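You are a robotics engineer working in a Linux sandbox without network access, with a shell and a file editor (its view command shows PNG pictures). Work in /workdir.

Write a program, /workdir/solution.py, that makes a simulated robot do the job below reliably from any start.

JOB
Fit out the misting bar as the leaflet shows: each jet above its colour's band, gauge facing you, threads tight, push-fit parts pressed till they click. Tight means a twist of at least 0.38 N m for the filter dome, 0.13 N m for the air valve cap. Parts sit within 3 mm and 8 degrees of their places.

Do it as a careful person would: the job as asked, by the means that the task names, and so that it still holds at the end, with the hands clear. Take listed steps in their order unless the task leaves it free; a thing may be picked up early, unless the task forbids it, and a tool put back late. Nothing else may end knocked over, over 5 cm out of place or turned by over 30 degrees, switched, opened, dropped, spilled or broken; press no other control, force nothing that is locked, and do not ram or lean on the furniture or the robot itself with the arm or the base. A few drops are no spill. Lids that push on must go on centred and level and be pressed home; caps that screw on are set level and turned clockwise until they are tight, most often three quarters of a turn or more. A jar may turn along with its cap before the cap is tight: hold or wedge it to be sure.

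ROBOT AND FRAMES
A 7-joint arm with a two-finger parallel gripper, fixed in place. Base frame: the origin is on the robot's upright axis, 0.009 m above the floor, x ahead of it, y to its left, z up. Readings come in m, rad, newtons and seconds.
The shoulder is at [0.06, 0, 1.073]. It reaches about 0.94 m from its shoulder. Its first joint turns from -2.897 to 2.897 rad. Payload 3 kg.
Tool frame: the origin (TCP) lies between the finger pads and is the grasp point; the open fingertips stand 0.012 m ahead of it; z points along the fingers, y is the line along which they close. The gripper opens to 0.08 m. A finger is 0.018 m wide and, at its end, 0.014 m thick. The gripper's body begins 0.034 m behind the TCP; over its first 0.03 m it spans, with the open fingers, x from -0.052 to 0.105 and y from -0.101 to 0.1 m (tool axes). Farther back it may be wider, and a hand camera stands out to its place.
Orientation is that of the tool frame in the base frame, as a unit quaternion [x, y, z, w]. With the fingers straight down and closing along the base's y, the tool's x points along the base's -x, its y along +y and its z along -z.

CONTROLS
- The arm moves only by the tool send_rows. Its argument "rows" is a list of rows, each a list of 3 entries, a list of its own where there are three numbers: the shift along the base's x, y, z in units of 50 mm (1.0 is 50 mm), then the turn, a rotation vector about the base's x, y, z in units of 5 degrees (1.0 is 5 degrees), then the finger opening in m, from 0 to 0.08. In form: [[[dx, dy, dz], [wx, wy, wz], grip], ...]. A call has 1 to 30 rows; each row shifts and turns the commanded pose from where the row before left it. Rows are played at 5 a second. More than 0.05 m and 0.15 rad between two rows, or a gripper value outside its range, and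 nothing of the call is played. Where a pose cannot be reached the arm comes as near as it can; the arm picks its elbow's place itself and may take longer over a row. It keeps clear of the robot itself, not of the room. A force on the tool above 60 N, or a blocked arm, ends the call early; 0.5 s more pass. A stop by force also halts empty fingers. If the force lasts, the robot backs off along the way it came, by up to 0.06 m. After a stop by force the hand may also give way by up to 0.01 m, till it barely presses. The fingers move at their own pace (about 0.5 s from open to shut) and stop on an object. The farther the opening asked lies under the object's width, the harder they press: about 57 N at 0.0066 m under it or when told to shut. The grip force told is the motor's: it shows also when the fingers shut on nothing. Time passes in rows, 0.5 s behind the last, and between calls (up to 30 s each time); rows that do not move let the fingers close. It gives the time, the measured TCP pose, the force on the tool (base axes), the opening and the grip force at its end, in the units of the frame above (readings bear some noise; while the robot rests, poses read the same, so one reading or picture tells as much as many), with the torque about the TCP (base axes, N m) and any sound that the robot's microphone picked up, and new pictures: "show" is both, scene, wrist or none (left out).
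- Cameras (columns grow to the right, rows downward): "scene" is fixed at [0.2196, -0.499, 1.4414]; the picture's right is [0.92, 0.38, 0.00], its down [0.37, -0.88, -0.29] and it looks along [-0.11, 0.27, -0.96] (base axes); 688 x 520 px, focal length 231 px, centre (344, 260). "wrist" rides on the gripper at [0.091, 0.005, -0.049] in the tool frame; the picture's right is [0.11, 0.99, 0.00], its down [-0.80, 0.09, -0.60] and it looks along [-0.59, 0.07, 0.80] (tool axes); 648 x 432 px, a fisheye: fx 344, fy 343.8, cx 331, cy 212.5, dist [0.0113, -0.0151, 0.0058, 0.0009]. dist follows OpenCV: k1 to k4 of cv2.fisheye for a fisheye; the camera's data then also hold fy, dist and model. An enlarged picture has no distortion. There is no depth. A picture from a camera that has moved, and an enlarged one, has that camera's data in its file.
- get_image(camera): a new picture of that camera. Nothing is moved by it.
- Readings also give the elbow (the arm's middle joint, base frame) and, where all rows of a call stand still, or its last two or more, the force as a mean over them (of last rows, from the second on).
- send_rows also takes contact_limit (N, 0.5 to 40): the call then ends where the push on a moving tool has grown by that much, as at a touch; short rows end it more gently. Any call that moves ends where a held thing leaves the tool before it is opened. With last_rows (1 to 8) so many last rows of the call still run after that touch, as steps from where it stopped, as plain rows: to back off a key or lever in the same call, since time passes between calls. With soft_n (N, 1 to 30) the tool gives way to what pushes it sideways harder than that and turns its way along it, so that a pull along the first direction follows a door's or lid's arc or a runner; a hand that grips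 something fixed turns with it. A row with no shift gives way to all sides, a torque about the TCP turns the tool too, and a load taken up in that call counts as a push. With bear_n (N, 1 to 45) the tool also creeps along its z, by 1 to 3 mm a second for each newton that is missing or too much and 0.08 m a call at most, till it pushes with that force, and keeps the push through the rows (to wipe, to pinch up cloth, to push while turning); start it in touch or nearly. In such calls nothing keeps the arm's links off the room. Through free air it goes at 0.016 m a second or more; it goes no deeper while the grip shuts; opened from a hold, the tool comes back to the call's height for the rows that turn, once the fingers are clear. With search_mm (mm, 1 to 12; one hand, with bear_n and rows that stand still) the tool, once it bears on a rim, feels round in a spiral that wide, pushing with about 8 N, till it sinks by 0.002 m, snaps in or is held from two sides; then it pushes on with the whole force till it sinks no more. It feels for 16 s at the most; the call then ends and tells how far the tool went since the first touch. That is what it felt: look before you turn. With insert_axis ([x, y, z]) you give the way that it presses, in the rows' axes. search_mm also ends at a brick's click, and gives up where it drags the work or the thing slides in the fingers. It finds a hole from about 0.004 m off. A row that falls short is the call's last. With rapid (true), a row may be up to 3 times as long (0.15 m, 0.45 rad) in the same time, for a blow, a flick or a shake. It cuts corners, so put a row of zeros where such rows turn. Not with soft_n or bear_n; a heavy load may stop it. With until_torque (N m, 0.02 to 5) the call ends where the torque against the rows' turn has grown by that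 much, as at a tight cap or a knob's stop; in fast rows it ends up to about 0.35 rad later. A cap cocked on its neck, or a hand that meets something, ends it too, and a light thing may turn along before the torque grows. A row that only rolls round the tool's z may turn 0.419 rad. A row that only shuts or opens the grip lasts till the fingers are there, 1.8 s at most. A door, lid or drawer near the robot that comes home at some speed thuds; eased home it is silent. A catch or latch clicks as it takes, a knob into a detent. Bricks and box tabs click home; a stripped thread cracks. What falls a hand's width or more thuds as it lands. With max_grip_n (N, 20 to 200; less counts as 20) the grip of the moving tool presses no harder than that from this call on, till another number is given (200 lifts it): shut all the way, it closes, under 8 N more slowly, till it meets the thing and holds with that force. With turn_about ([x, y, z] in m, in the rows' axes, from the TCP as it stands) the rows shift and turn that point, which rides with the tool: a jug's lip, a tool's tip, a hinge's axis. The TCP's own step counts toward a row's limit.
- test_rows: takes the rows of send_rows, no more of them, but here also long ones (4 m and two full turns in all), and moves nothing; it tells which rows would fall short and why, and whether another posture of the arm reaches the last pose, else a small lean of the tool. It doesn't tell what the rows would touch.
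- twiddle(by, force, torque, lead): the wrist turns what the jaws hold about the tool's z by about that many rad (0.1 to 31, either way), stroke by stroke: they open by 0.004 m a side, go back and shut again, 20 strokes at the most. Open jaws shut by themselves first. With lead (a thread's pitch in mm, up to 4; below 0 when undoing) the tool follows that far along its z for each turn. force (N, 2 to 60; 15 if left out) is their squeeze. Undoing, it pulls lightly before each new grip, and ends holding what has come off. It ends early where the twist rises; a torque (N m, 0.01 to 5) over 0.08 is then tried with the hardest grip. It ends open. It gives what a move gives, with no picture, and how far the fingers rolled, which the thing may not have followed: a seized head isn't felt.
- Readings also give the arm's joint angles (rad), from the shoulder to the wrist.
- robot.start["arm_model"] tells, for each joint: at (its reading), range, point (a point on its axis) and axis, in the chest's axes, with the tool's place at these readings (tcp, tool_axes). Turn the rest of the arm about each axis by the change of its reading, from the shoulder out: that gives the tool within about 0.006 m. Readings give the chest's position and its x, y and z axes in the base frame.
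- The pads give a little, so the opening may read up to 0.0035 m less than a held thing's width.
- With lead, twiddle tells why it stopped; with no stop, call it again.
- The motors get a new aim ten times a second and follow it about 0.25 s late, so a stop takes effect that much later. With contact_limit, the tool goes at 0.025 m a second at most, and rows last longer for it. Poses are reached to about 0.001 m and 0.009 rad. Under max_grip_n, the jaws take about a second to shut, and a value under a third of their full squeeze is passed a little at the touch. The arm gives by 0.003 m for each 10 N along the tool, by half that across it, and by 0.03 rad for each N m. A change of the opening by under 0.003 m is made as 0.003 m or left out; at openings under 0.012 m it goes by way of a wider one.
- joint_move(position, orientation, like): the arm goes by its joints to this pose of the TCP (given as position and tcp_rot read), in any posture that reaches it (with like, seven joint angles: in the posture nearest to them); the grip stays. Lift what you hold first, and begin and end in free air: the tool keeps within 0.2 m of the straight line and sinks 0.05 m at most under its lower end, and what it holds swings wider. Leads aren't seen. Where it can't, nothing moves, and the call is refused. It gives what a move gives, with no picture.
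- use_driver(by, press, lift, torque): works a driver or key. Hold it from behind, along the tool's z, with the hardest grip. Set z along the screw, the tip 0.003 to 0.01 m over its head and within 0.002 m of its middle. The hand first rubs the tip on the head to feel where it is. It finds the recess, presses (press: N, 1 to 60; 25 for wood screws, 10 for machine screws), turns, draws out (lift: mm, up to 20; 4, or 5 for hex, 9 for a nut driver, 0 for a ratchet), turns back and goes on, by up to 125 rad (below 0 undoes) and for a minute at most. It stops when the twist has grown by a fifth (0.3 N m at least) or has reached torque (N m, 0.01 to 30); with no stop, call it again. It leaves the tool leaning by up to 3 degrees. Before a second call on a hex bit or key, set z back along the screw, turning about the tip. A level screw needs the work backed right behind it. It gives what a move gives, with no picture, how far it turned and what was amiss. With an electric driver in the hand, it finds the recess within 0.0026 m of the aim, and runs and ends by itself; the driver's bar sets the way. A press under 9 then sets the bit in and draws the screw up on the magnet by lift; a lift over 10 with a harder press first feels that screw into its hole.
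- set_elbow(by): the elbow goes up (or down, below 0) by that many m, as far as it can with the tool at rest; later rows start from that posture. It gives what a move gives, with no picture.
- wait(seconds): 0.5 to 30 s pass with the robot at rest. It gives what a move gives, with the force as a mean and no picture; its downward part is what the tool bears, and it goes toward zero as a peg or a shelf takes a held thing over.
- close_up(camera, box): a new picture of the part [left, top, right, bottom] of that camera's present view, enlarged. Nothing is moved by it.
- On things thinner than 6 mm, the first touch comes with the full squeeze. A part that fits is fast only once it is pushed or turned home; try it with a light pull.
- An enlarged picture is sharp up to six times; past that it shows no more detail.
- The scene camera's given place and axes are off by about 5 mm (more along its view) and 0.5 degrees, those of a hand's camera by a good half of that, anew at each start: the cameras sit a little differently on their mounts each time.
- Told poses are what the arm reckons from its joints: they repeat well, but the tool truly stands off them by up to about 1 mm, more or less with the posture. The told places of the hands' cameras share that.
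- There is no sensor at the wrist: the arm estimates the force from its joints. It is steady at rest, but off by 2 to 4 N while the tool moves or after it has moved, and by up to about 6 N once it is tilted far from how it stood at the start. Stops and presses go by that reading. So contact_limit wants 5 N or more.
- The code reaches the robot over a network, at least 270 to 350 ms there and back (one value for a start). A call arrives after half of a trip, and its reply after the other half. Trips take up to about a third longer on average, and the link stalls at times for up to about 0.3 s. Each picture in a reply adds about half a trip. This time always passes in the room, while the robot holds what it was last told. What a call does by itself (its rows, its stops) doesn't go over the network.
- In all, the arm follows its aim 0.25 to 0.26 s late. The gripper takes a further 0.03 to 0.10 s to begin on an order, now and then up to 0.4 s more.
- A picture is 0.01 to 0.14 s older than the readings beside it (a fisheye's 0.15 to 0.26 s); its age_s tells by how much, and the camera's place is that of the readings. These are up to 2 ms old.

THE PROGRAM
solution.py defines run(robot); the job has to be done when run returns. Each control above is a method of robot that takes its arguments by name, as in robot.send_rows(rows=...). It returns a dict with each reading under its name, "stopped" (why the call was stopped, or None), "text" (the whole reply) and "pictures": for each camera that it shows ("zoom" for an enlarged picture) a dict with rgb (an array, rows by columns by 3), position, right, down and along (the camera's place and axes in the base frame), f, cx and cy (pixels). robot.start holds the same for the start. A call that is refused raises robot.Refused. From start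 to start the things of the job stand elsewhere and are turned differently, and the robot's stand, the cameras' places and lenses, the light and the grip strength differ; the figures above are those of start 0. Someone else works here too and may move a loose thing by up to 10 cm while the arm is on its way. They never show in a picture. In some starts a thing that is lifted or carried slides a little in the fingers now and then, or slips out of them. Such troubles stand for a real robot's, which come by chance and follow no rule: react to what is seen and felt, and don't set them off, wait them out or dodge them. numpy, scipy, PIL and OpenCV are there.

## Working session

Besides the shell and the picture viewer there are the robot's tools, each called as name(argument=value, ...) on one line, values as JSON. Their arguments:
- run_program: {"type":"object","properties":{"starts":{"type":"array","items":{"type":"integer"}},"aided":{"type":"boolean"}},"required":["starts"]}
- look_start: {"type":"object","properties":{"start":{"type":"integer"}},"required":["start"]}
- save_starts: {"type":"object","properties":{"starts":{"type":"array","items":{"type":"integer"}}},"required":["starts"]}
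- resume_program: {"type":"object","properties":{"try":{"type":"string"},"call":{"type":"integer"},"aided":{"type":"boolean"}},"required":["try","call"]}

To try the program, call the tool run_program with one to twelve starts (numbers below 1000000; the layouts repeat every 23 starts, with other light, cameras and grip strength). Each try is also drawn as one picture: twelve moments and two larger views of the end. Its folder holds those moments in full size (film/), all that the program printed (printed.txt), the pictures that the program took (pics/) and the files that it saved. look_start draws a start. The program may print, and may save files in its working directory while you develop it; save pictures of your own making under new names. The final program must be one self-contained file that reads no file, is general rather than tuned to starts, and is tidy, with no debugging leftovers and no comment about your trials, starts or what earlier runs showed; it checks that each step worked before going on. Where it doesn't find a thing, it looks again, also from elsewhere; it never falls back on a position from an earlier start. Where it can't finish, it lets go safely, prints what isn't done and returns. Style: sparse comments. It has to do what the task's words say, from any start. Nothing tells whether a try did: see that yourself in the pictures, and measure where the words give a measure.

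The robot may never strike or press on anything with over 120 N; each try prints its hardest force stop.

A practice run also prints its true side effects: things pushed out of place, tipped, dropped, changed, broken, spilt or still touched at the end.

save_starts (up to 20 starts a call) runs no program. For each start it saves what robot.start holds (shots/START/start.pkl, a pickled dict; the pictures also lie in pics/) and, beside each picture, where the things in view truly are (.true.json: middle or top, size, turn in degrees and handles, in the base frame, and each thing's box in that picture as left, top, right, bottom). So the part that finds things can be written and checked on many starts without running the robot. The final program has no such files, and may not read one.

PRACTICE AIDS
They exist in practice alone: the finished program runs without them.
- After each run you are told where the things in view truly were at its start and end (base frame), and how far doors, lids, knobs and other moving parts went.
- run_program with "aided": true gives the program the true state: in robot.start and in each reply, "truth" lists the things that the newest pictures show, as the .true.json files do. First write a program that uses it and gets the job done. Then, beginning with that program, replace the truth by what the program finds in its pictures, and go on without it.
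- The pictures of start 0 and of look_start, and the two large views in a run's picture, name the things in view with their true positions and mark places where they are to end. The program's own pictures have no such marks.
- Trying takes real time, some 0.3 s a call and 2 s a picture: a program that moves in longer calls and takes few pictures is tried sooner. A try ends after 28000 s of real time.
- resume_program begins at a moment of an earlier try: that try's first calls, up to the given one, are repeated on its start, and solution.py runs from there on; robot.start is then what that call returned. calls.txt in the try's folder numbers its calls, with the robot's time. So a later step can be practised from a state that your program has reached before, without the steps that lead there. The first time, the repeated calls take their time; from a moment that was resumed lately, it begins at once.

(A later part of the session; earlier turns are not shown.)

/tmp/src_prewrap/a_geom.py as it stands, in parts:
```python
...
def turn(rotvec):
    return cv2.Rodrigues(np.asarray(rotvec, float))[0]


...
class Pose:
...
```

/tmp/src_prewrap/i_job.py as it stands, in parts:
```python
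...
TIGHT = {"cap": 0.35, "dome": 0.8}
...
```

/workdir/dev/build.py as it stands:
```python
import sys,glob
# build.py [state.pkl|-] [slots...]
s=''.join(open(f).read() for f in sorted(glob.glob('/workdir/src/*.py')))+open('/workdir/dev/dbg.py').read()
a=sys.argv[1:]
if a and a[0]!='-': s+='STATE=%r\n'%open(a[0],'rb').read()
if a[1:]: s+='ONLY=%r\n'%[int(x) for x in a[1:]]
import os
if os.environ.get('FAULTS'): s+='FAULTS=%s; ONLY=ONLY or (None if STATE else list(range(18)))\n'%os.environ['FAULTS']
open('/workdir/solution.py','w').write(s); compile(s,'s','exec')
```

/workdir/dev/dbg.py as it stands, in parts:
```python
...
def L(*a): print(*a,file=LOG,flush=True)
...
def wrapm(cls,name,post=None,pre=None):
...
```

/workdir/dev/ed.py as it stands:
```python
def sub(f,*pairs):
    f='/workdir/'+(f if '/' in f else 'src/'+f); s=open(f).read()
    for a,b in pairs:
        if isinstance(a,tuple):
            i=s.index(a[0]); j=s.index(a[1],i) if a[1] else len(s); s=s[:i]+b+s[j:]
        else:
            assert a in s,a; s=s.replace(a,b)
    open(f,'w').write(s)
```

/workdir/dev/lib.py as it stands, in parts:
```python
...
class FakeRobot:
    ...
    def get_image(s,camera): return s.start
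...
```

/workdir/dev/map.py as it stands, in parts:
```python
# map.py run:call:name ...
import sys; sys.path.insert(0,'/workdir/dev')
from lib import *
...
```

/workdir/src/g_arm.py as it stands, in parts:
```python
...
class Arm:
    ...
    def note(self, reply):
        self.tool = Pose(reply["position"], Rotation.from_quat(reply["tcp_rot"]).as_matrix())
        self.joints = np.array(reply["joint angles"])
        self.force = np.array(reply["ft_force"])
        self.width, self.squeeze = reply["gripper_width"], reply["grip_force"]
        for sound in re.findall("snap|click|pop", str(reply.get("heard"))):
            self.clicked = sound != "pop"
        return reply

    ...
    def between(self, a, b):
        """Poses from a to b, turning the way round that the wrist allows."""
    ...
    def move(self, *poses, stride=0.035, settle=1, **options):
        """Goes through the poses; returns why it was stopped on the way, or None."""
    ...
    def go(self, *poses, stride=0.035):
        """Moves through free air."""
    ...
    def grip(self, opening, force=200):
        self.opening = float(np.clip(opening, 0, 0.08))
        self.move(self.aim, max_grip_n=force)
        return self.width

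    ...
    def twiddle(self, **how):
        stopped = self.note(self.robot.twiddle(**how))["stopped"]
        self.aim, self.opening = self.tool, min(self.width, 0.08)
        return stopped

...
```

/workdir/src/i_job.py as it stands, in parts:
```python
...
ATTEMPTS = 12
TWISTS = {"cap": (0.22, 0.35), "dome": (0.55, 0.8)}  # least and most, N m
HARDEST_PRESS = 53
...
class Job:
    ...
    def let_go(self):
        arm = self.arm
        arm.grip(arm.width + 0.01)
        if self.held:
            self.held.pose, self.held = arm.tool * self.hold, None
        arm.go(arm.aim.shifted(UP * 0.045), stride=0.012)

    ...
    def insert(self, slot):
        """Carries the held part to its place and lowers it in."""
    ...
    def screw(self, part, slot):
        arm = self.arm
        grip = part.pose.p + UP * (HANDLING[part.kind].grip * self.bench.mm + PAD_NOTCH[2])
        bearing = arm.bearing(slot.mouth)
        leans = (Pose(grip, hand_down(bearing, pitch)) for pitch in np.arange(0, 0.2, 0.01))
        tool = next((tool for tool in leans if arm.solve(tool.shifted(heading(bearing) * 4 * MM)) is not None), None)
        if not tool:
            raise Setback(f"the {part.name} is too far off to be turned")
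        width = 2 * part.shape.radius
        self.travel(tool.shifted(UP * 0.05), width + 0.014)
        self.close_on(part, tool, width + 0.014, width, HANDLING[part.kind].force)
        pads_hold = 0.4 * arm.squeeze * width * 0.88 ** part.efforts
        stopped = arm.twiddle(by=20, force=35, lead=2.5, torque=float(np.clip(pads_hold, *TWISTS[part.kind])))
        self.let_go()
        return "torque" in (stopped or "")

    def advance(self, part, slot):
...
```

resume_program(try="073_start341", call=241, aided=true)

```text
start 341: the program ran to its end; ended at 668 s after 92 calls; force stops 0; side effects: the hand isn't clear of mb bowl; picture: runs/082_start341/film.png
truly, at the start (base frame, m): seal ring middle [0.239, 0.639, 0.77], turned -49.0 degrees; valve float middle [0.675, 0.134, 0.762], turned 23.0 degrees; mesh cartridge middle [0.211, 0.78, 0.773], turned -55.0 degrees; filter dome middle [0.341, 0.623, 0.769], turned -166.0 degrees; air valve cap middle [0.771, 0.168, 0.757], turned -147.0 degrees; small pressure gauge middle [0.306, 0.727, 0.755], turned -15.0 degrees; mist riser middle [0.457, 0.361, 0.787], turned -142.0 degrees; mist riser middle [0.503, 0.329, 0.787], turned -13.0 degrees; mist riser middle [0.55, 0.297, 0.787], turned 30.0 degrees; mist riser middle [0.596, 0.266, 0.787], turned 130.0 degrees; blue jet middle [0.448, 0.528, 0.753], turned -25.0 degrees; orange jet middle [0.374, 0.357, 0.753], turned -137.0 degrees; green jet middle [0.395, 0.451, 0.753], turned 44.0 degrees; red jet middle [0.75, 0.28, 0.753], turned -11.0 degrees; mist spreader middle [0.385, 0.567, 0.754], turned -128.0 degrees; mist spreader middle [0.244, 0.76, 0.754], turned -29.0 degrees
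truly, at the end (base frame, m): seal ring middle [0.434, 0.674, 0.801], turned -76.0 degrees; filter dome middle [0.434, 0.674, 0.834], turned -53.0 degrees; air valve cap middle [0.661, 0.381, 0.821], turned 178.0 degrees; small pressure gauge middle [0.306, 0.727, 0.755], turned -15.0 degrees; mist riser middle [0.457, 0.361, 0.787], turned -142.0 degrees; mist riser middle [0.503, 0.329, 0.787], turned -13.0 degrees; mist riser middle [0.55, 0.297, 0.787], turned 30.0 degrees; mist riser middle [0.596, 0.266, 0.787], turned 130.0 degrees; blue jet middle [0.448, 0.528, 0.753], turned -25.0 degrees; orange jet middle [0.374, 0.357, 0.753], turned -137.0 degrees; green jet middle [0.395, 0.451, 0.753], turned 44.0 degrees; red jet middle [0.75, 0.28, 0.753], turned -11.0 degrees; mist spreader middle [0.385, 0.567, 0.754], turned -128.0 degrees; mist spreader middle [0.244, 0.76, 0.754], turned -29.0 degrees; mist spreader middle [0.704, 0.235, 0.754], turned -156.0 degrees; mist spreader middle [0.59, 0.389, 0.754], turned 64.0 degrees
as left [-55.0] [0.0, 0.01, 0.03]
62.3 [0.81, 0.54, 0.43] [-55.0]
on 0 [0.46, 0.13, 1.72] -0.182 [1.07, 1.13, 1.17] [-56.0] None
on 1 [0.02, 0.15, 2.01] -0.14 [1.55, 1.5, 1.25] [-59.0] None
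on 2 [0.19, -0.08, 2.24] -0.103 [1.83, 1.59, 1.2] [-61.0] None
on 3 [0.01, 0.24, 2.44] -0.052 [1.87, 1.65, 1.15] [-62.0] None
on 4 [-0.36, -0.02, 2.24] -0.007 [1.77, 1.58, 1.27] [-64.0] None
open [-0.15, 0.05, -0.03] [-64.0]
off 0 [-0.63, 0.25, -0.73] 0.056 [-0.53, -0.63, -0.41] [-64.0]
off 1 [0.02, -0.02, -1.02] 0.038 [-0.65, -0.49, -0.59] [-63.0]
off 2 [-0.08, -0.25, -1.34] 0.012 [-0.88, -0.45, -0.31] [-62.0]
off 3 [-0.36, 0.09, -1.36] -0.017 [-0.74, -0.37, -0.33] [-61.0]
off 4 [0.35, 0.18, -0.95] -0.047 [-0.77, -0.72, -0.53] [-60.0]
off 5 [-0.27, 0.01, -1.34] -0.075 [-0.75, -0.75, -0.6] [-59.0]
off 6 [-0.37, 0.11, -1.07] -0.106 [-0.73, -0.46, -0.31] [-58.0]
off 7 [-0.34, -0.03, -1.16] -0.134 [-0.59, -0.41, -0.17] [-58.0]
off 8 [-0.2, 0.01, -1.01] -0.169 [-0.74, -0.41, -0.22] [-57.0]
off 9 [0.3, 0.09, -0.78] -0.194 [-0.93, 0.04, -0.03] [-56.0]
off 10 [-0.53, 0.48, -1.39] -0.216 [-0.57, -0.83, 0.19] [-55.0]
off 11 [-0.02, -1.27, -1.34] -0.25 [-0.36, -0.5, -0.79] [-53.0]
```

```bash
cd /workdir; grep -il crack runs/*/log.txt | head; cat > solution.py <<'EOF'
import numpy as np
def dome(robot):
    r = robot.get_image(camera="wrist")
    return [t["yaw"] for t in r["truth"] if "dome" in t["name"] or "cap" in t["name"]]
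def run(robot):
    z=[0,0,0]
    cap=robot.start["gripper_width"]<0.062
    print("as left", dome(robot), robot.start["torque"], robot.start["position"])
    r=robot.send_rows(rows=[[z,z,0.0]]*2,max_grip_n=20 if cap else 35)
    print(r["grip_force"], r["torque"], dome(robot))
    for k in range(10):
        r=robot.send_rows(rows=[[z,[0,0,-0.8],0.0]])
        print("on", k, r["torque"], r["ft_force"], r["joint angles"][6], r["position"], r["gripper_width"], dome(robot), r.get("heard"), r["stopped"])
    r=robot.send_rows(rows=[[z,z,0.06]]*3)
    print("open", r["torque"], dome(robot))
EOF
```

```text
(no output)
```

resume_program(try="078_start119", call=208, aided=true)

```text
start 119: the program ran to its end; ended at 561 s after 25 calls; force stops 0; side effects: the hand isn't clear of mb bowl; picture: runs/083_start119/film.png
truly, at the start (base frame, m): seal ring middle [0.352, 0.424, 0.767], turned 98.0 degrees; valve float middle [0.916, 0.115, 0.758], turned 69.0 degrees; mesh cartridge middle [0.523, 0.174, 0.77], turned -152.0 degrees; filter dome middle [0.5, 0.26, 0.765], turned -122.0 degrees; air valve cap middle [0.721, -0.138, 0.753], turned -141.0 degrees; small pressure gauge middle [0.377, 0.638, 0.752], turned 70.0 degrees; mist riser middle [0.562, 0.12, 0.783], turned -58.0 degrees; mist riser middle [0.595, 0.075, 0.783], turned -51.0 degrees; mist riser middle [0.628, 0.029, 0.783], turned 117.0 degrees; mist riser middle [0.661, -0.016, 0.783], turned 173.0 degrees; blue jet middle [0.373, 0.273, 0.749], turned 155.0 degrees; orange jet middle [0.837, 0.043, 0.749], turned -124.0 degrees; green jet middle [0.926, -0.022, 0.749], turned 94.0 degrees; red jet middle [0.722, 0.328, 0.749], turned -97.0 degrees; mist spreader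 middle [0.742, 0.032, 0.75], turned 137.0 degrees; mist spreader middle [0.653, 0.118, 0.75], turned -59.0 degrees
truly, at the end (base frame, m): seal ring middle [0.572, 0.448, 0.798], turned 112.0 degrees; filter dome middle [0.572, 0.448, 0.83], turned 134.0 degrees; air valve cap middle [0.765, 0.132, 0.817], turned 156.0 degrees; small pressure gauge middle [0.377, 0.638, 0.752], turned 70.0 degrees; mist riser middle [0.562, 0.12, 0.783], turned -58.0 degrees; mist riser middle [0.595, 0.075, 0.783], turned -51.0 degrees; mist riser middle [0.628, 0.029, 0.783], turned 117.0 degrees; mist riser middle [0.661, -0.016, 0.783], turned 173.0 degrees; blue jet middle [0.373, 0.273, 0.749], turned 155.0 degrees; orange jet middle [0.837, 0.043, 0.749], turned -124.0 degrees; green jet middle [0.926, -0.022, 0.749], turned 94.0 degrees; red jet middle [0.455, 0.481, 0.749], turned -41.0 degrees; mist spreader middle [0.742, 0.032, 0.75], turned 137.0 degrees; mist spreader middle [0.653, 0.118, 0.75], turned -59.0 degrees; mist spreader middle [0.442, 0.233, 0.75], turned -118.0 degrees; mist spreader middle [0.474, 0.572, 0.75], turned -50.0 degrees
as left [141.0, 156.0] [0.0, 0.01, 0.02] [0.5726, 0.4479, 0.8406]
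33.6 [-0.56, -0.64, -0.29] [142.0, 156.0]
on 0 [0.16, -0.4, 0.28] [3.0, 2.5, 1.6] 0.113 [0.5731, 0.4482, 0.8406] 0.0456 [140.0, 156.0] None None
on 1 [-0.3, -0.1, 0.32] [4.7, 5.8, 1.5] 0.187 [0.5741, 0.4488, 0.8407] 0.0449 [140.0, 156.0] None None
on 2 [0.38, -0.08, 1.05] [4.2, 1.5, 2.9] 0.227 [0.574, 0.4486, 0.841] 0.0449 [137.0, 156.0] None None
on 3 [0.56, -0.06, 1.25] [1.6, 1.3, 2.5] 0.283 [0.5731, 0.4481, 0.841] 0.0454 [136.0, 156.0] None None
on 4 [-0.02, -0.36, 1.07] [2.7, 3.3, 2.6] 0.353 [0.5734, 0.4481, 0.841] 0.046 [135.0, 156.0] None None
on 5 [0.57, -0.2, 1.11] [-1.5, -2.5, 4.1] 0.414 [0.5723, 0.4476, 0.8411] 0.0462 [135.0, 156.0] None None
on 6 [0.43, -0.16, 1.06] [-0.9, 0.6, 2.3] 0.48 [0.5727, 0.4477, 0.841] 0.0464 [135.0, 156.0] None None
on 7 [0.34, -0.13, 0.79] [0.0, 1.6, 0.9] 0.546 [0.573, 0.4476, 0.841] 0.0464 [134.0, 156.0] None None
on 8 [0.06, -0.04, 0.71] [1.2, 0.1, 2.3] 0.611 [0.5725, 0.4475, 0.841] 0.0462 [134.0, 156.0] None None
on 9 [0.22, 0.13, 0.46] [5.9, 4.5, 1.8] 0.681 [0.5739, 0.4476, 0.8412] 0.0454 [134.0, 156.0] None None
open [-0.31, -0.03, 0.05] [134.0, 156.0]
```

resume_program(try="078_start342", call=218, aided=true)

```text
start 342: the program ran to its end; ended at 631 s after 25 calls; force stops 0; side effects: the hand isn't clear of mb bowl; picture: runs/084_start342/film.png
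truly, at the start (base frame, m): seal ring middle [0.157, 0.702, 0.764], turned 148.0 degrees; valve float middle [0.151, 0.576, 0.756], turned -6.0 degrees; mesh cartridge middle [0.828, 0.222, 0.767], turned 80.0 degrees; filter dome middle [0.317, 0.417, 0.762], turned 16.0 degrees; air valve cap middle [0.826, 0.308, 0.75], turned -29.0 degrees; small pressure gauge middle [0.449, 0.389, 0.749], turned -167.0 degrees; mist riser middle [0.532, 0.382, 0.781], turned -20.0 degrees; mist riser middle [0.582, 0.356, 0.781], turned 114.0 degrees; mist riser middle [0.632, 0.33, 0.781], turned 121.0 degrees; mist riser middle [0.682, 0.303, 0.781], turned -20.0 degrees; blue jet middle [0.75, 0.324, 0.747], turned -145.0 degrees; orange jet middle [0.521, 0.456, 0.747], turned 105.0 degrees; green jet middle [0.378, 0.34, 0.747], turned 45.0 degrees; red jet middle [0.218, 0.461, 0.747], turned -4.0 degrees; mist spreader middle [0.482, 0.495, 0.747], turned 23.0 degrees; mist spreader middle [0.522, 0.251, 0.747], turned 83.0 degrees
truly, at the end (base frame, m): seal ring middle [0.399, 0.646, 0.795], turned 140.0 degrees; filter dome middle [0.399, 0.646, 0.828], turned 22.0 degrees; air valve cap middle [0.677, 0.397, 0.815], turned -124.0 degrees; small pressure gauge middle [0.449, 0.389, 0.749], turned -167.0 degrees; mist riser middle [0.532, 0.382, 0.781], turned -20.0 degrees; mist riser middle [0.582, 0.356, 0.781], turned 114.0 degrees; mist riser middle [0.632, 0.33, 0.781], turned 121.0 degrees; mist riser middle [0.682, 0.303, 0.781], turned -20.0 degrees; blue jet middle [0.75, 0.324, 0.747], turned -145.0 degrees; orange jet middle [0.521, 0.456, 0.747], turned 105.0 degrees; green jet middle [0.378, 0.34, 0.747], turned 45.0 degrees; red jet middle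 [0.218, 0.461, 0.747], turned -4.0 degrees; mist spreader middle [0.482, 0.495, 0.747], turned 23.0 degrees; mist spreader middle [0.139, 0.534, 0.747], turned 158.0 degrees; gauge block middle [0.186, 0.685, 0.754], turned -30.0 degrees; leaflet middle [0.68, 0.7, 0.882], turned -43.0 degrees
as left [24.0, -124.0] [0.09, 0.13, -0.01] [0.3989, 0.6466, 0.8382]
31.9 [0.22, 1.07, 0.57] [24.0, -124.0]
on 0 [0.05, 0.02, 1.33] [1.3, 1.9, 0.0] -0.497 [0.3987, 0.6474, 0.8385] 0.0458 [24.0, -124.0] None None
on 1 [0.27, -0.06, 1.0] [-0.2, 1.2, 0.1] -0.419 [0.3988, 0.6472, 0.8386] 0.0464 [24.0, -124.0] None None
on 2 [0.03, 0.35, 1.03] [-1.0, -1.1, 1.4] -0.36 [0.3991, 0.6458, 0.8384] 0.0466 [24.0, -124.0] None None
on 3 [0.1, -0.18, 0.9] [-1.0, -0.9, 0.3] -0.291 [0.399, 0.6466, 0.8385] 0.0469 [23.0, -124.0] None None
on 4 [0.19, 0.05, 0.78] [0.8, 1.2, 1.3] -0.222 [0.3992, 0.647, 0.8385] 0.0466 [23.0, -124.0] None None
on 5 [0.1, 0.53, 0.76] [0.8, -1.6, 2.9] -0.157 [0.399, 0.6462, 0.8386] 0.0462 [23.0, -124.0] None None
on 6 [-0.08, 0.46, 0.47] [4.1, 5.1, 0.8] -0.093 [0.3996, 0.6475, 0.8388] 0.0455 [23.0, -124.0] None None
on 7 [-0.25, -0.04, 1.16] [2.3, 0.3, 0.7] -0.045 [0.3992, 0.6466, 0.8389] 0.0453 [23.0, -124.0] None None
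on 8 [0.03, 0.33, 1.29] [1.9, -1.0, 1.6] 0.017 [0.399, 0.6459, 0.8387] 0.046 [23.0, -124.0] None None
on 9 [0.19, 0.43, 1.13] [0.6, -1.3, 1.7] 0.08 [0.3991, 0.6461, 0.8387] 0.0464 [22.0, -124.0] None None
open [-0.12, 0.19, -0.01] [22.0, -124.0]
```

resume_program(try="078_start119", call=149, aided=true)

```text
start 119: the program ran to its end; ended at 383 s after 25 calls; force stops 0; side effects: the hand isn't clear of mb vent; picture: runs/085_start119/film.png
truly, at the start (base frame, m): seal ring middle [0.352, 0.424, 0.767], turned 98.0 degrees; valve float middle [0.916, 0.115, 0.758], turned 69.0 degrees; mesh cartridge middle [0.523, 0.174, 0.77], turned -152.0 degrees; filter dome middle [0.5, 0.26, 0.765], turned -122.0 degrees; air valve cap middle [0.721, -0.138, 0.753], turned -141.0 degrees; small pressure gauge middle [0.377, 0.638, 0.752], turned 70.0 degrees; mist riser middle [0.562, 0.12, 0.783], turned -58.0 degrees; mist riser middle [0.595, 0.075, 0.783], turned -51.0 degrees; mist riser middle [0.628, 0.029, 0.783], turned 117.0 degrees; mist riser middle [0.661, -0.016, 0.783], turned 173.0 degrees; blue jet middle [0.373, 0.273, 0.749], turned 155.0 degrees; orange jet middle [0.837, 0.043, 0.749], turned -124.0 degrees; green jet middle [0.926, -0.022, 0.749], turned 94.0 degrees; red jet middle [0.722, 0.328, 0.749], turned -97.0 degrees; mist spreader middle [0.742, 0.032, 0.75], turned 137.0 degrees; mist spreader middle [0.653, 0.118, 0.75], turned -59.0 degrees
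truly, at the end (base frame, m): seal ring middle [0.572, 0.448, 0.798], turned 113.0 degrees; mesh cartridge middle [0.572, 0.448, 0.826], turned -121.0 degrees; filter dome middle [0.5, 0.26, 0.765], turned -122.0 degrees; air valve cap middle [0.765, 0.132, 0.817], turned 153.0 degrees; small pressure gauge middle [0.377, 0.638, 0.752], turned 70.0 degrees; mist riser middle [0.562, 0.12, 0.783], turned -58.0 degrees; mist riser middle [0.595, 0.075, 0.783], turned -51.0 degrees; mist riser middle [0.628, 0.029, 0.783], turned 117.0 degrees; mist riser middle [0.661, -0.016, 0.783], turned 173.0 degrees; blue jet middle [0.373, 0.273, 0.749], turned 155.0 degrees; green jet middle [0.926, -0.022, 0.749], turned 94.0 degrees; red jet middle [0.455, 0.481, 0.749], turned -41.0 degrees; mist spreader middle [0.653, 0.118, 0.75], turned -59.0 degrees; mist spreader middle [0.442, 0.233, 0.75], turned -118.0 degrees; mist spreader middle [0.474, 0.572, 0.75], turned -50.0 degrees; misting parts block middle [0.587, 0.034, 0.749], turned -54.0 degrees
as left [-122.0, 156.0] [-0.18, -0.09, 0.1] [0.7644, 0.1315, 0.82]
19.7 [-0.17, -0.06, 0.08] [-122.0, 156.0]
on 0 [-0.14, -0.14, 0.22] [-1.4, 2.1, 2.9] 1.042 [0.7644, 0.1315, 0.82] 0.0357 [-122.0, 153.0] None None
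on 1 [0.17, -0.18, 0.21] [-2.5, -0.6, 1.7] 1.107 [0.7644, 0.1314, 0.82] 0.0355 [-122.0, 153.0] None None
on 2 [0.08, -0.15, 0.2] [-1.3, -0.1, 1.1] 1.169 [0.7643, 0.1316, 0.8201] 0.0353 [-122.0, 153.0] None None
on 3 [-0.05, -0.1, 0.21] [-0.7, 0.9, 2.1] 1.23 [0.7646, 0.1311, 0.8201] 0.0351 [-122.0, 153.0] None None
on 4 [-0.02, -0.31, 0.43] [-2.5, 0.1, 3.9] 1.288 [0.7646, 0.131, 0.82] 0.0351 [-122.0, 153.0] None None
on 5 [0.08, -0.16, 0.64] [-2.2, 0.8, 2.0] 1.344 [0.7646, 0.1316, 0.82] 0.0355 [-122.0, 153.0] None None
on 6 [-0.05, -0.05, 0.57] [-0.3, -0.4, 1.0] 1.41 [0.7648, 0.1307, 0.8201] 0.0359 [-122.0, 153.0] None None
on 7 [0.01, -0.01, 0.43] [-0.7, 2.9, 2.2] 1.475 [0.7646, 0.1317, 0.8199] 0.0359 [-122.0, 153.0] None None
on 8 [-0.03, -0.05, 0.4] [-0.3, -1.5, 2.9] 1.538 [0.7649, 0.1303, 0.8199] 0.0359 [-122.0, 153.0] None None
on 9 [0.07, 0.16, 0.12] [1.0, 0.1, 4.3] 1.602 [0.7646, 0.1318, 0.8203] 0.0357 [-122.0, 153.0] None None
open [0.13, 0.05, -0.05] [-122.0, 153.0]
```

```bash
cd /workdir && python - <<'EOF'
import sys; sys.path.insert(0,'/workdir/dev')
from ed import sub
sub('g_arm.py',('        self.force = np.array(reply["ft_force"])\n','        self.force, self.twist = np.array(reply["ft_force"]), reply["torque"][2]\n'))
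sub('i_job.py',
('TWISTS = {"cap": (0.22, 0.35), "dome": (0.55, 0.8)}  # least and most, N m','RUN_DOWN, TIGHT = {"cap": 0.35, "dome": 0.5}, {"cap": 0.3, "dome": 0.75}  # N m'),
('''        pads_hold = 0.4 * arm.squeeze * width * 0.88 ** part.efforts
        stopped = arm.twiddle(by=20, force=35, lead=2.5, torque=float(np.clip(pads_hold, *TWISTS[part.kind])))
        self.let_go()
        return "torque" in (stopped or "")
''','''        stopped = arm.twiddle(by=20, force=35, lead=2.5, torque=RUN_DOWN[part.kind])
        tight = "torque" in (stopped or "") and self.tighten(part, Pose([*tool.p[:2], arm.tool.p[2]], tool.R))
        self.let_go()
        return tight

    def tighten(self, part, tool):
        """Grips anew and turns on in short steps till it is tight. The twist reading swings, so it is averaged."""
        arm, twists = self.arm, []
        arm.grip(2 * part.shape.radius + 0.02)
        arm.go(*arm.between(arm.aim, tool))
        arm.grip(0, 35)
        while len(twists) < 10 and not arm.move(arm.aim * Pose(R=turn(UP * 0.07)), settle=0):
            twists.append(arm.twist)
            if sum(twists[-4:]) > 4 * TIGHT[part.kind] and len(twists) >= 4:
                return True
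        return False
'''))
EOF
cat dev/dbg.py
```

```text
# ---- dev layer
import pickle, time, traceback
np.set_printoptions(precision=2,suppress=True,linewidth=200)
LOG=open('log.txt','w'); NP=[0]; J=[None]; VIEW=[None]
def L(*a): print(*a,file=LOG,flush=True)
def dumpv(v):
    d=dict(v.__dict__); d['cache']={}
    for k in('told','cam','tool'): d[k]=None if d[k] is None else (d[k].p,d[k].R)
    d['rgb']=None
    return d
def loc(p): return (J[0].bench.bar.local(p)*1e3).round(1) if J[0] and J[0].bench else p
def pos(po): return None if po is None else '%s tilt %.1f az %.0f'%(loc(po.p),np.degrees(angle(po.axis,UP)),np.degrees(azimuth(po.axis@J[0].bench.bar.R)))
def draw(view,items,name):
    im=np.clip(255*(view.rgb/255.)**0.7,0,255).astype(np.uint8).copy()
    for sh,po in items:
        if po is None: continue
        m=Match(view,sh,po,0.001)
        if m.count:
            for (u,v),s in zip(m.uv,m.support()): cv2.circle(im,(int(u*16),int(v*16)),24,(0,255,0) if s>.5 else (255,0,255),-1,cv2.LINE_AA,4)
    cv2.imwrite('d%03d_%s.jpg'%(NP[0],name.replace(' ','_')),im[...,::-1])
KNOWN='time|position|tcp_rot|ft_force|mean force|torque|gripper_width|grip_force|joint angles|elbow|chest position|chest axes|fingers rolled|strokes|stops so far|stopped|text|pictures|heard'.split('|')
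class Spy:
    def __init__(s,r): s.r=r; s.start=r.start; s.Refused=r.Refused
    def __getattr__(s,n):
        def f(**k):
            r=getattr(s.r,n)(**k); NP[0]+=1
            if 'position' in r and n not in('close_up','get_image'):
                R=J[0].bench.bar.R if J[0] and J[0].bench else np.eye(3)
                L('  #%d'%NP[0],n[:4],len(k.get('rows',())),{a:b for a,b in k.items() if a!='rows'} or '','t%.0f'%r['time'],loc(r['position']),'F',(np.array(r['ft_force'])@R).round(0),'w%.1f g%.1f'%(r['gripper_width']*1e3,r['grip_force']),('TOUCH' if 'as was asked' in (r['stopped'] or '') else (r['stopped'] or '').split(';')[0]),r.get('heard',''),r.get('fingers rolled',''))
                X={a:b for a,b in r.items() if a not in KNOWN and a[:8] not in('joints a','stopped ')}
                if X or n=='set_elbow': L('   extra',X,'q',np.array(r['joint angles']))
            return r
        return f
def wrapm(cls,name,post=None,pre=None):
    old=getattr(cls,name)
    def new(s,*a,**k):
        c=pre(s,*a,**k) if pre else None
        try: r=old(s,*a,**k)
        except Setback as e:
            if not getattr(e,'told',0): L('SETBACK',name,e); e.told=1
            if post and name in('sight','check_hold'): post(s,c,None,*a,**k)
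            raise
        if post: post(s,c,r,*a,**k)
        return r
    setattr(cls,name,new)
BEST=[(0,None)]
wrapm(Bench,'likeness',lambda s,c,r,view,part,pose,*a:BEST.__setitem__(0,max(BEST[0],(r[0],pose),key=lambda b:b[0])))
def keepview(s,c,r,*a): BEST[0]=(0,None); VIEW[0]=r; pickle.dump(dumpv(r),open('v%03d.pkl'%NP[0],'wb'))
wrapm(Arm,'close_up',keepview)
def p_sight(s,c,r,part,slot=None,view=None):
    pose=slot.seat if slot else c
    sc,po=BEST[0]; po=part.pose or po; L(' %s#%d'%('seat' if slot else 'sight',NP[0]),part.name,'%.2f'%sc,pos(po),'moved',None if po is None else loc(po.p)-loc(pose.p)); draw(VIEW[0],[(part.shape,po)],'see_'+part.name)
wrapm(Job,'sight',p_sight,lambda s,part,*a,**k:part.pose)
def p_hold(s,c,r):
    part,c,n=c
    if n==NP[0]: return
    g=UP*HANDLING[part.kind].grip*MM; po=s.arm.tool*s.hold
    L(' hold#%d'%NP[0],part.name,'%.2f'%s.bench.likeness(VIEW[0],part,po,())[0],'d',(s.hold(g)-c(g))*1e3,'rot',np.degrees(rotvec(s.hold.R@c.R.T)),'grip',s.hold(g)*1e3); draw(VIEW[0],[(part.shape,po)],'hold_'+part.name)
wrapm(Job,'check_hold',p_hold,lambda s:(s.held,s.hold,NP[0]))
def p_mouth(s,c,r,slot):
    L(' mouth#%d'%NP[0],r@s.bench.bar.R*1e3,'q',s.arm.joints); draw(VIEW[0],[(slot.host[0],slot.host[1].shifted(r))],'mouth_'+slot.name)
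wrapm(Job,'sight_mouth',p_mouth)
wrapm(Job,'lower',lambda s,c,r,low,h:L(' lowered#%d: calls %d tool-lowest'%(NP[0],NP[0]-c),loc(s.arm.tool.p)-loc(low.p),'allowed %.1f'%((h-low.p[2])*1e3),'lean %.0f'%np.degrees(angle(low.axis,-UP))),lambda s,*a:NP[0])
P2=lambda p:p and (p.p,p.R)
def save(s,part,slot):
    B=s.bench; Lf=B.leaflet
    L('== #%d'%NP[0],'slot',s.slots.index(slot),part.name,pos(part.pose))
    pickle.dump(dict(bar=P2(B.bar),sc=B.mm/MM,mount=s.arm.mount,white=B.white,bands=B.bands,parts=[(P2(p.pose),p.fitted,p.hue) for p in B.parts],rack=P2(B.rack),board=P2(B.board),peg=P2(B.sites.get('peg')),leaf=Lf and (P2(Lf[0]),Lf[1]),wood=B.wood,front=B.front,slot=s.slots.index(slot)),open('s%03d.pkl'%NP[0],'wb'))
wrapm(Job,'advance',None,save)
def p_fill(s,c,r,slot):
    L('FILLED' if r else 'FAILED',slot.name)
    if not r: print('FAILED',slot.name)
wrapm(Job,'fill',p_fill)
wrapm(Job,'__init__',None,lambda s,r:J.__setitem__(0,s))
def restore(d):
    P=lambda p:p and Pose(*p)
    ca,rb=Bench.__dict__['colour_at'],Bench.read_bands; Bench.colour_at=staticmethod(lambda s:d['white']); Bench.read_bands=lambda s,v:d['bands']
    B=Bench(P(d['bar']),d['sc'],[]); Bench.colour_at,Bench.read_bands=ca,rb
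    for p,(q,f,h) in zip(B.parts,d['parts']): p.pose,p.fitted,p.hue=P(q),f,h; p.offered=p.handled=q is None
    B.rack,B.board,B.wood,B.front=P(d['rack']),P(d['board']),d['wood'],d['front']; B.leaflet=d['leaf'] and (P(d['leaf'][0]),d['leaf'][1])
    if d['peg']: B.sites['peg']=P(d['peg'])
    return B
_run=run; STATE=None; ONLY=None; FAULTS=0; RNG=[None]
_go=Arm.go
def go(s,*poses,stride=0.035):
    part=J[0].held
    if FAULTS and part and len(poses)>4 and not hasattr(part,'dropped'):
        RNG[0]=RNG[0] or np.random.default_rng(int(abs(s.rest).sum()*1e6+J[0].bench.white.sum()*100))
        if RNG[0].random()<FAULTS:
            part.dropped=1; W=s.waypoints(poses,stride); i=RNG[0].integers(min(3,len(W)-4),min(len(W)-3,12)); keep=s.opening
            rows=[]; W=[s.aim]+W[:i+4]
            for k,(a,b) in enumerate(zip(W,W[1:])): rows.append([((b.p-a.p)/.05).tolist(),(np.degrees(rotvec(b.R@a.R.T))/5).tolist(),keep if k<i else min(s.width+.008,.08)])
            if rows[:-20]:
                for k in range(0,len(rows)-20,30): s.robot.send_rows(rows=rows[:-20][k:k+30])
            r=s.note(s.robot.send_rows(rows=rows[-20:])); s.aim=s.tool; s.move(s.aim); s.slipped_at=W[min(i+2,len(W)-1)].p
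            L('DROPPED #%d'%NP[0],part.name,loc(s.slipped_at)); j=int(np.argmin([norm(p.p-s.tool.p) for p in poses])); poses=poses[j:]
    return _go(s,*poses,stride=stride)
Arm.go=go
def run(robot):
    robot=Spy(robot)
    try:
        if STATE is None and ONLY is None: return _run(robot)
        job=Job(robot)
        if FAULTS: globals()['print']=lambda *a,**k: __import__('builtins').print(*a,**k) if k or str(a[0])[:6] in('FAILED','Traceb') or len(str(a[0]))>200 else None
        if STATE is None: job.find_bar(); job.survey(); first=0
        else:
            d=pickle.loads(STATE); job.bench=restore(d); job.arm.mount=d['mount']; job.slots=job.bench.slots(); first=d['slot']
        for i in ONLY or range(first,18):
            if not job.fill(job.slots[i]): break
    except Exception: traceback.print_exc(file=LOG); LOG.flush(); print(traceback.format_exc()[-600:])
```

```bash
cd /workdir && python - <<'EOF'
import sys; sys.path.insert(0,'/workdir/dev')
from ed import sub
sub('dev/dbg.py',("'w%.1f g%.1f'%(r['gripper_width']*1e3,r['grip_force'])","'w%.1f g%.1f T%.2f'%(r['gripper_width']*1e3,r['grip_force'],r['torque'][2])"),
("P2=lambda p:p and","wrapm(Job,'tighten',lambda s,c,r,part,tool:L('TIGHTENED',part.name,r,'q7',s.arm.joints[6]),lambda s,part,tool:L('TIGHTEN',part.name))\nP2=lambda p:p and"))
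EOF
python dev/build.py - 0 1 2 3 4
```

```text
(no output)
```

run_program(starts=[342,119,311,318,304,324])

```text
start 342: the program ran to its end; ended at 574 s after 225 calls; force stops 0; side effects: the hand isn't clear of mb bowl; picture: runs/086_start342/film.png
truly, at the start (base frame, m): seal ring middle [0.157, 0.702, 0.764], turned 148.0 degrees; valve float middle [0.151, 0.576, 0.756], turned -6.0 degrees; mesh cartridge middle [0.828, 0.222, 0.767], turned 80.0 degrees; filter dome middle [0.317, 0.417, 0.762], turned 16.0 degrees; air valve cap middle [0.826, 0.308, 0.75], turned -29.0 degrees; small pressure gauge middle [0.449, 0.389, 0.749], turned -167.0 degrees; mist riser middle [0.532, 0.382, 0.781], turned -20.0 degrees; mist riser middle [0.582, 0.356, 0.781], turned 114.0 degrees; mist riser middle [0.632, 0.33, 0.781], turned 121.0 degrees; mist riser middle [0.682, 0.303, 0.781], turned -20.0 degrees; blue jet middle [0.75, 0.324, 0.747], turned -145.0 degrees; orange jet middle [0.521, 0.456, 0.747], turned 105.0 degrees; green jet middle [0.378, 0.34, 0.747], turned 45.0 degrees; red jet middle [0.218, 0.461, 0.747], turned -4.0 degrees; mist spreader middle [0.482, 0.495, 0.747], turned 23.0 degrees; mist spreader middle [0.522, 0.251, 0.747], turned 83.0 degrees
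truly, at the end (base frame, m): seal ring middle [0.399, 0.646, 0.795], turned 143.0 degrees; filter dome middle [0.399, 0.646, 0.828], turned 22.0 degrees; air valve cap middle [0.677, 0.397, 0.815], turned -126.0 degrees; small pressure gauge middle [0.449, 0.389, 0.749], turned -167.0 degrees; mist riser middle [0.532, 0.382, 0.781], turned -20.0 degrees; mist riser middle [0.582, 0.356, 0.781], turned 114.0 degrees; mist riser middle [0.632, 0.33, 0.781], turned 121.0 degrees; mist riser middle [0.682, 0.303, 0.781], turned -20.0 degrees; blue jet middle [0.75, 0.324, 0.747], turned -145.0 degrees; orange jet middle [0.521, 0.456, 0.747], turned 105.0 degrees; green jet middle [0.378, 0.34, 0.747], turned 45.0 degrees; red jet middle [0.218, 0.461, 0.747], turned -4.0 degrees; mist spreader middle [0.482, 0.495, 0.747], turned 23.0 degrees; mist spreader middle [0.522, 0.251, 0.747], turned 83.0 degrees; mist spreader middle [0.467, 0.272, 0.747], turned -148.0 degrees; mist spreader middle [0.139, 0.534, 0.747], turned 158.0 degrees

start 119: the program ran to its end; ended at 793 s after 180 calls; force stops 0; side effects: none; picture: runs/086_start119/film.png
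truly, at the start (base frame, m): seal ring middle [0.352, 0.424, 0.767], turned 98.0 degrees; valve float middle [0.916, 0.115, 0.758], turned 69.0 degrees; mesh cartridge middle [0.523, 0.174, 0.77], turned -152.0 degrees; filter dome middle [0.5, 0.26, 0.765], turned -122.0 degrees; air valve cap middle [0.721, -0.138, 0.753], turned -141.0 degrees; small pressure gauge middle [0.377, 0.638, 0.752], turned 70.0 degrees; mist riser middle [0.562, 0.12, 0.783], turned -58.0 degrees; mist riser middle [0.595, 0.075, 0.783], turned -51.0 degrees; mist riser middle [0.628, 0.029, 0.783], turned 117.0 degrees; mist riser middle [0.661, -0.016, 0.783], turned 173.0 degrees; blue jet middle [0.373, 0.273, 0.749], turned 155.0 degrees; orange jet middle [0.837, 0.043, 0.749], turned -124.0 degrees; green jet middle [0.926, -0.022, 0.749], turned 94.0 degrees; red jet middle [0.722, 0.328, 0.749], turned -97.0 degrees; mist spreader middle [0.742, 0.032, 0.75], turned 137.0 degrees; mist spreader middle [0.653, 0.118, 0.75], turned -59.0 degrees
truly, at the end (base frame, m): seal ring middle [0.352, 0.424, 0.767], turned 98.0 degrees; valve float middle [0.969, 0.057, 0.758], turned 69.0 degrees; mesh cartridge middle [0.523, 0.174, 0.77], turned -152.0 degrees; filter dome middle [0.5, 0.26, 0.765], turned -122.0 degrees; air valve cap middle [0.721, -0.138, 0.753], turned -141.0 degrees; small pressure gauge middle [0.377, 0.638, 0.752], turned 70.0 degrees; mist riser middle [0.562, 0.12, 0.783], turned -58.0 degrees; mist riser middle [0.595, 0.075, 0.783], turned -51.0 degrees; mist riser middle [0.628, 0.029, 0.783], turned 117.0 degrees; mist riser middle [0.661, -0.016, 0.783], turned 173.0 degrees; blue jet middle [0.373, 0.273, 0.749], turned 155.0 degrees; orange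 jet middle [0.837, 0.043, 0.749], turned -124.0 degrees; green jet middle [0.926, -0.022, 0.749], turned 94.0 degrees; red jet middle [0.454, 0.481, 0.749], turned 88.0 degrees; mist spreader middle [0.742, 0.032, 0.75], turned 137.0 degrees; mist spreader middle [0.653, 0.118, 0.75], turned -59.0 degrees
the red jet sits askew in the fingers
the float is not where it was expected
there is no room to grip the float
there is no room to grip the float
there is no room to grip the float
there is no room to grip the float
there is no room to grip the float
there is no room to grip the float
there is no room to grip the float
there is no room to grip the float
there is no room to grip the float
there is no room to grip the float
there is no room to grip the float
there is no room to grip the float
FAILED float

start 311: the program ran to its end; ended at 465 s after 178 calls; force stops 0; side effects: the hand isn't clear of mb bowl; picture: runs/086_start311/film.png
truly, at the start (base frame, m): seal ring middle [0.113, 0.577, 0.756], turned 153.0 degrees; valve float middle [0.476, 0.386, 0.747], turned -47.0 degrees; mesh cartridge middle [0.071, 0.741, 0.759], turned -75.0 degrees; filter dome middle [0.264, 0.572, 0.754], turned -12.0 degrees; air valve cap middle [0.644, 0.347, 0.742], turned 114.0 degrees; small pressure gauge middle [0.13, 0.668, 0.741], turned 110.0 degrees; mist riser middle [0.359, 0.373, 0.773], turned -136.0 degrees; mist riser middle [0.404, 0.337, 0.773], turned 62.0 degrees; mist riser middle [0.449, 0.301, 0.773], turned 130.0 degrees; mist riser middle [0.494, 0.265, 0.773], turned 150.0 degrees; blue jet middle [0.366, 0.289, 0.752], turned 126.0 degrees; orange jet middle [0.219, 0.463, 0.738], turned 66.0 degrees; green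 jet middle [0.333, 0.469, 0.738], turned -27.0 degrees; red jet middle [0.55, 0.174, 0.738], turned 137.0 degrees; mist spreader middle [0.186, 0.42, 0.739], turned -58.0 degrees; mist spreader middle [0.303, 0.396, 0.739], turned 95.0 degrees
truly, at the end (base frame, m): seal ring middle [0.279, 0.683, 0.788], turned 151.0 degrees; filter dome middle [0.279, 0.683, 0.821], turned 77.0 degrees; air valve cap middle [0.552, 0.42, 0.807], turned 13.0 degrees; small pressure gauge middle [0.13, 0.668, 0.741], turned 110.0 degrees; mist riser middle [0.359, 0.373, 0.773], turned -136.0 degrees; mist riser middle [0.404, 0.337, 0.773], turned 62.0 degrees; mist riser middle [0.449, 0.301, 0.773], turned 130.0 degrees; mist riser middle [0.494, 0.265, 0.773], turned 150.0 degrees; blue jet middle [0.366, 0.289, 0.752], turned 126.0 degrees; orange jet middle [0.219, 0.463, 0.738], turned 66.0 degrees; green jet middle [0.333, 0.469, 0.738], turned -27.0 degrees; red jet middle [0.55, 0.174, 0.738], turned 137.0 degrees; mist spreader middle [0.303, 0.396, 0.739], turned 95.0 degrees; mist spreader middle [0.296, 0.486, 0.739], turned -39.0 degrees; mist spreader middle [0.019, 0.592, 0.739], turned -59.0 degrees; gauge block middle [0.138, 0.555, 0.746], turned -42.0 degrees

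start 318: the program ran to its end; ended at 520 s after 192 calls; force stops 0; side effects: the hand isn't clear of mb bowl; picture: runs/086_start318/film.png
truly, at the start (base frame, m): seal ring middle [0.238, 0.639, 0.77], turned -49.0 degrees; valve float middle [0.675, 0.134, 0.762], turned 23.0 degrees; mesh cartridge middle [0.211, 0.78, 0.773], turned -55.0 degrees; filter dome middle [0.341, 0.624, 0.769], turned -166.0 degrees; air valve cap middle [0.771, 0.169, 0.757], turned -147.0 degrees; small pressure gauge middle [0.305, 0.727, 0.755], turned -15.0 degrees; mist riser middle [0.457, 0.361, 0.787], turned -142.0 degrees; mist riser middle [0.503, 0.329, 0.787], turned -13.0 degrees; mist riser middle [0.549, 0.298, 0.787], turned 30.0 degrees; mist riser middle [0.596, 0.266, 0.787], turned 130.0 degrees; blue jet middle [0.448, 0.529, 0.753], turned -25.0 degrees; orange jet middle [0.374, 0.357, 0.753], turned -137.0 degrees; green jet middle [0.395, 0.451, 0.753], turned 44.0 degrees; red jet middle [0.75, 0.28, 0.753], turned -11.0 degrees; mist spreader middle [0.385, 0.567, 0.754], turned -128.0 degrees; mist spreader middle [0.244, 0.76, 0.754], turned -29.0 degrees
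truly, at the end (base frame, m): seal ring middle [0.434, 0.674, 0.801], turned -75.0 degrees; filter dome middle [0.434, 0.674, 0.834], turned -46.0 degrees; air valve cap middle [0.661, 0.382, 0.821], turned 174.0 degrees; small pressure gauge middle [0.305, 0.727, 0.755], turned -15.0 degrees; mist riser middle [0.457, 0.361, 0.787], turned -142.0 degrees; mist riser middle [0.503, 0.329, 0.787], turned -13.0 degrees; mist riser middle [0.549, 0.298, 0.787], turned 30.0 degrees; mist riser middle [0.596, 0.266, 0.787], turned 130.0 degrees; blue jet middle [0.448, 0.529, 0.753], turned -25.0 degrees; orange jet middle [0.374, 0.357, 0.753], turned -137.0 degrees; green jet middle [0.395, 0.451, 0.753], turned 44.0 degrees; mist spreader middle [0.385, 0.567, 0.754], turned -128.0 degrees; mist spreader middle [0.244, 0.76, 0.754], turned -29.0 degrees; mist spreader middle [0.704, 0.236, 0.754], turned -156.0 degrees; mist spreader middle [0.59, 0.39, 0.754], turned 64.0 degrees; gauge block middle [0.254, 0.61, 0.761], turned -62.0 degrees

start 304: the program ran to its end; ended at 712 s after 320 calls; force stops 0; side effects: the hand isn't clear of mb bowl; picture: runs/086_start304/film.png
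truly, at the start (base frame, m): seal ring middle [0.236, 0.414, 0.762], turned 1.0 degrees; valve float middle [0.705, -0.029, 0.753], turned -30.0 degrees; mesh cartridge middle [0.412, 0.301, 0.766], turned 119.0 degrees; filter dome middle [0.257, 0.231, 0.76], turned -86.0 degrees; air valve cap middle [0.797, -0.128, 0.747], turned 127.0 degrees; small pressure gauge middle [0.335, 0.332, 0.769], turned -96.0 degrees; mist riser middle [0.514, 0.133, 0.781], turned 48.0 degrees; mist riser middle [0.547, 0.077, 0.781], turned 23.0 degrees; mist riser middle [0.58, 0.021, 0.781], turned 65.0 degrees; mist riser middle [0.613, -0.035, 0.781], turned 82.0 degrees; blue jet middle [0.763, -0.058, 0.742], turned -169.0 degrees; orange jet middle [0.567, -0.144, 0.742], turned -73.0 degrees; green jet middle [0.504, 0.28, 0.751], turned 65.0 degrees; red jet middle [0.441, -0.011, 0.742], turned -19.0 degrees; mist spreader middle [0.459, 0.217, 0.743], turned 28.0 degrees; mist spreader middle [0.397, 0.028, 0.743], turned 101.0 degrees
truly, at the end (base frame, m): seal ring middle [0.438, 0.434, 0.798], turned -12.0 degrees; filter dome middle [0.439, 0.434, 0.835], turned 27.0 degrees; air valve cap middle [0.683, 0.083, 0.82], turned 57.0 degrees; small pressure gauge middle [0.335, 0.332, 0.769], turned -96.0 degrees; mist riser middle [0.514, 0.133, 0.781], turned 48.0 degrees; mist riser middle [0.613, -0.035, 0.781], turned 82.0 degrees; green jet middle [0.304, 0.512, 0.742], turned -175.0 degrees; red jet middle [0.441, -0.011, 0.742], turned -19.0 degrees; mist spreader middle [0.459, 0.217, 0.743], turned 28.0 degrees; mist spreader middle [0.384, 0.55, 0.743], turned -176.0 degrees; mist spreader middle [0.395, 0.386, 0.743], turned 115.0 degrees;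 gauge block middle [0.273, 0.409, 0.751], turned -9.0 degrees; leaflet middle [0.755, 0.317, 0.861], turned -39.0 degrees; misting parts block middle [0.533, 0.031, 0.742], turned -59.0 degrees
the dome is not where it was expected

start 324: the program ran to its end; ended at 621 s after 245 calls; force stops 0; side effects: the hand isn't clear of mb bowl; picture: runs/086_start324/film.png
truly, at the start (base frame, m): seal ring middle [0.176, 0.351, 0.77], turned 7.0 degrees; valve float middle [0.409, 0.31, 0.761], turned -28.0 degrees; mesh cartridge middle [-0.037, 0.38, 0.773], turned 113.0 degrees; filter dome middle [0.096, 0.553, 0.769], turned 103.0 degrees; air valve cap middle [0.365, 0.339, 0.756], turned -6.0 degrees; small pressure gauge middle [0.148, 0.434, 0.754], turned -131.0 degrees; mist riser middle [0.516, 0.442, 0.788], turned -5.0 degrees; mist riser middle [0.575, 0.454, 0.788], turned 46.0 degrees; mist riser middle [0.633, 0.467, 0.788], turned 125.0 degrees; mist riser middle [0.692, 0.479, 0.788], turned -86.0 degrees; blue jet middle [0.788, 0.383, 0.752], turned -32.0 degrees; orange jet middle [0.571, 0.504, 0.752], turned -143.0 degrees; green jet middle [0.496, 0.316, 0.752], turned 124.0 degrees; red jet middle [0.45, 0.524, 0.752], turned 33.0 degrees; mist spreader middle [0.31, 0.506, 0.753], turned -92.0 degrees; mist spreader middle [0.308, 0.392, 0.753], turned 62.0 degrees
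truly, at the end (base frame, m): seal ring middle [0.209, 0.568, 0.803], turned -6.0 degrees; filter dome middle [0.209, 0.567, 0.838], turned 42.0 degrees; air valve cap middle [0.602, 0.596, 0.824], turned 114.0 degrees; small pressure gauge middle [0.148, 0.434, 0.754], turned -131.0 degrees; mist riser middle [0.516, 0.442, 0.788], turned -5.0 degrees; mist riser middle [0.575, 0.454, 0.788], turned 46.0 degrees; mist riser middle [0.633, 0.467, 0.788], turned 125.0 degrees; mist riser middle [0.692, 0.479, 0.788], turned -86.0 degrees; blue jet middle [0.788, 0.383, 0.752], turned -32.0 degrees; orange jet middle [0.571, 0.504, 0.752], turned -143.0 degrees; green jet middle [0.496, 0.316, 0.752], turned 124.0 degrees; red jet middle [0.45, 0.524, 0.752], turned 33.0 degrees; mist spreader middle [0.31, 0.506, 0.753], turned -92.0 degrees; mist spreader middle [0.308, 0.392, 0.753], turned 62.0 degrees; mist spreader middle [0.245, 0.475, 0.753], turned -178.0 degrees; mist spreader middle [0.715, 0.549, 0.753], turned 161.0 degrees
```

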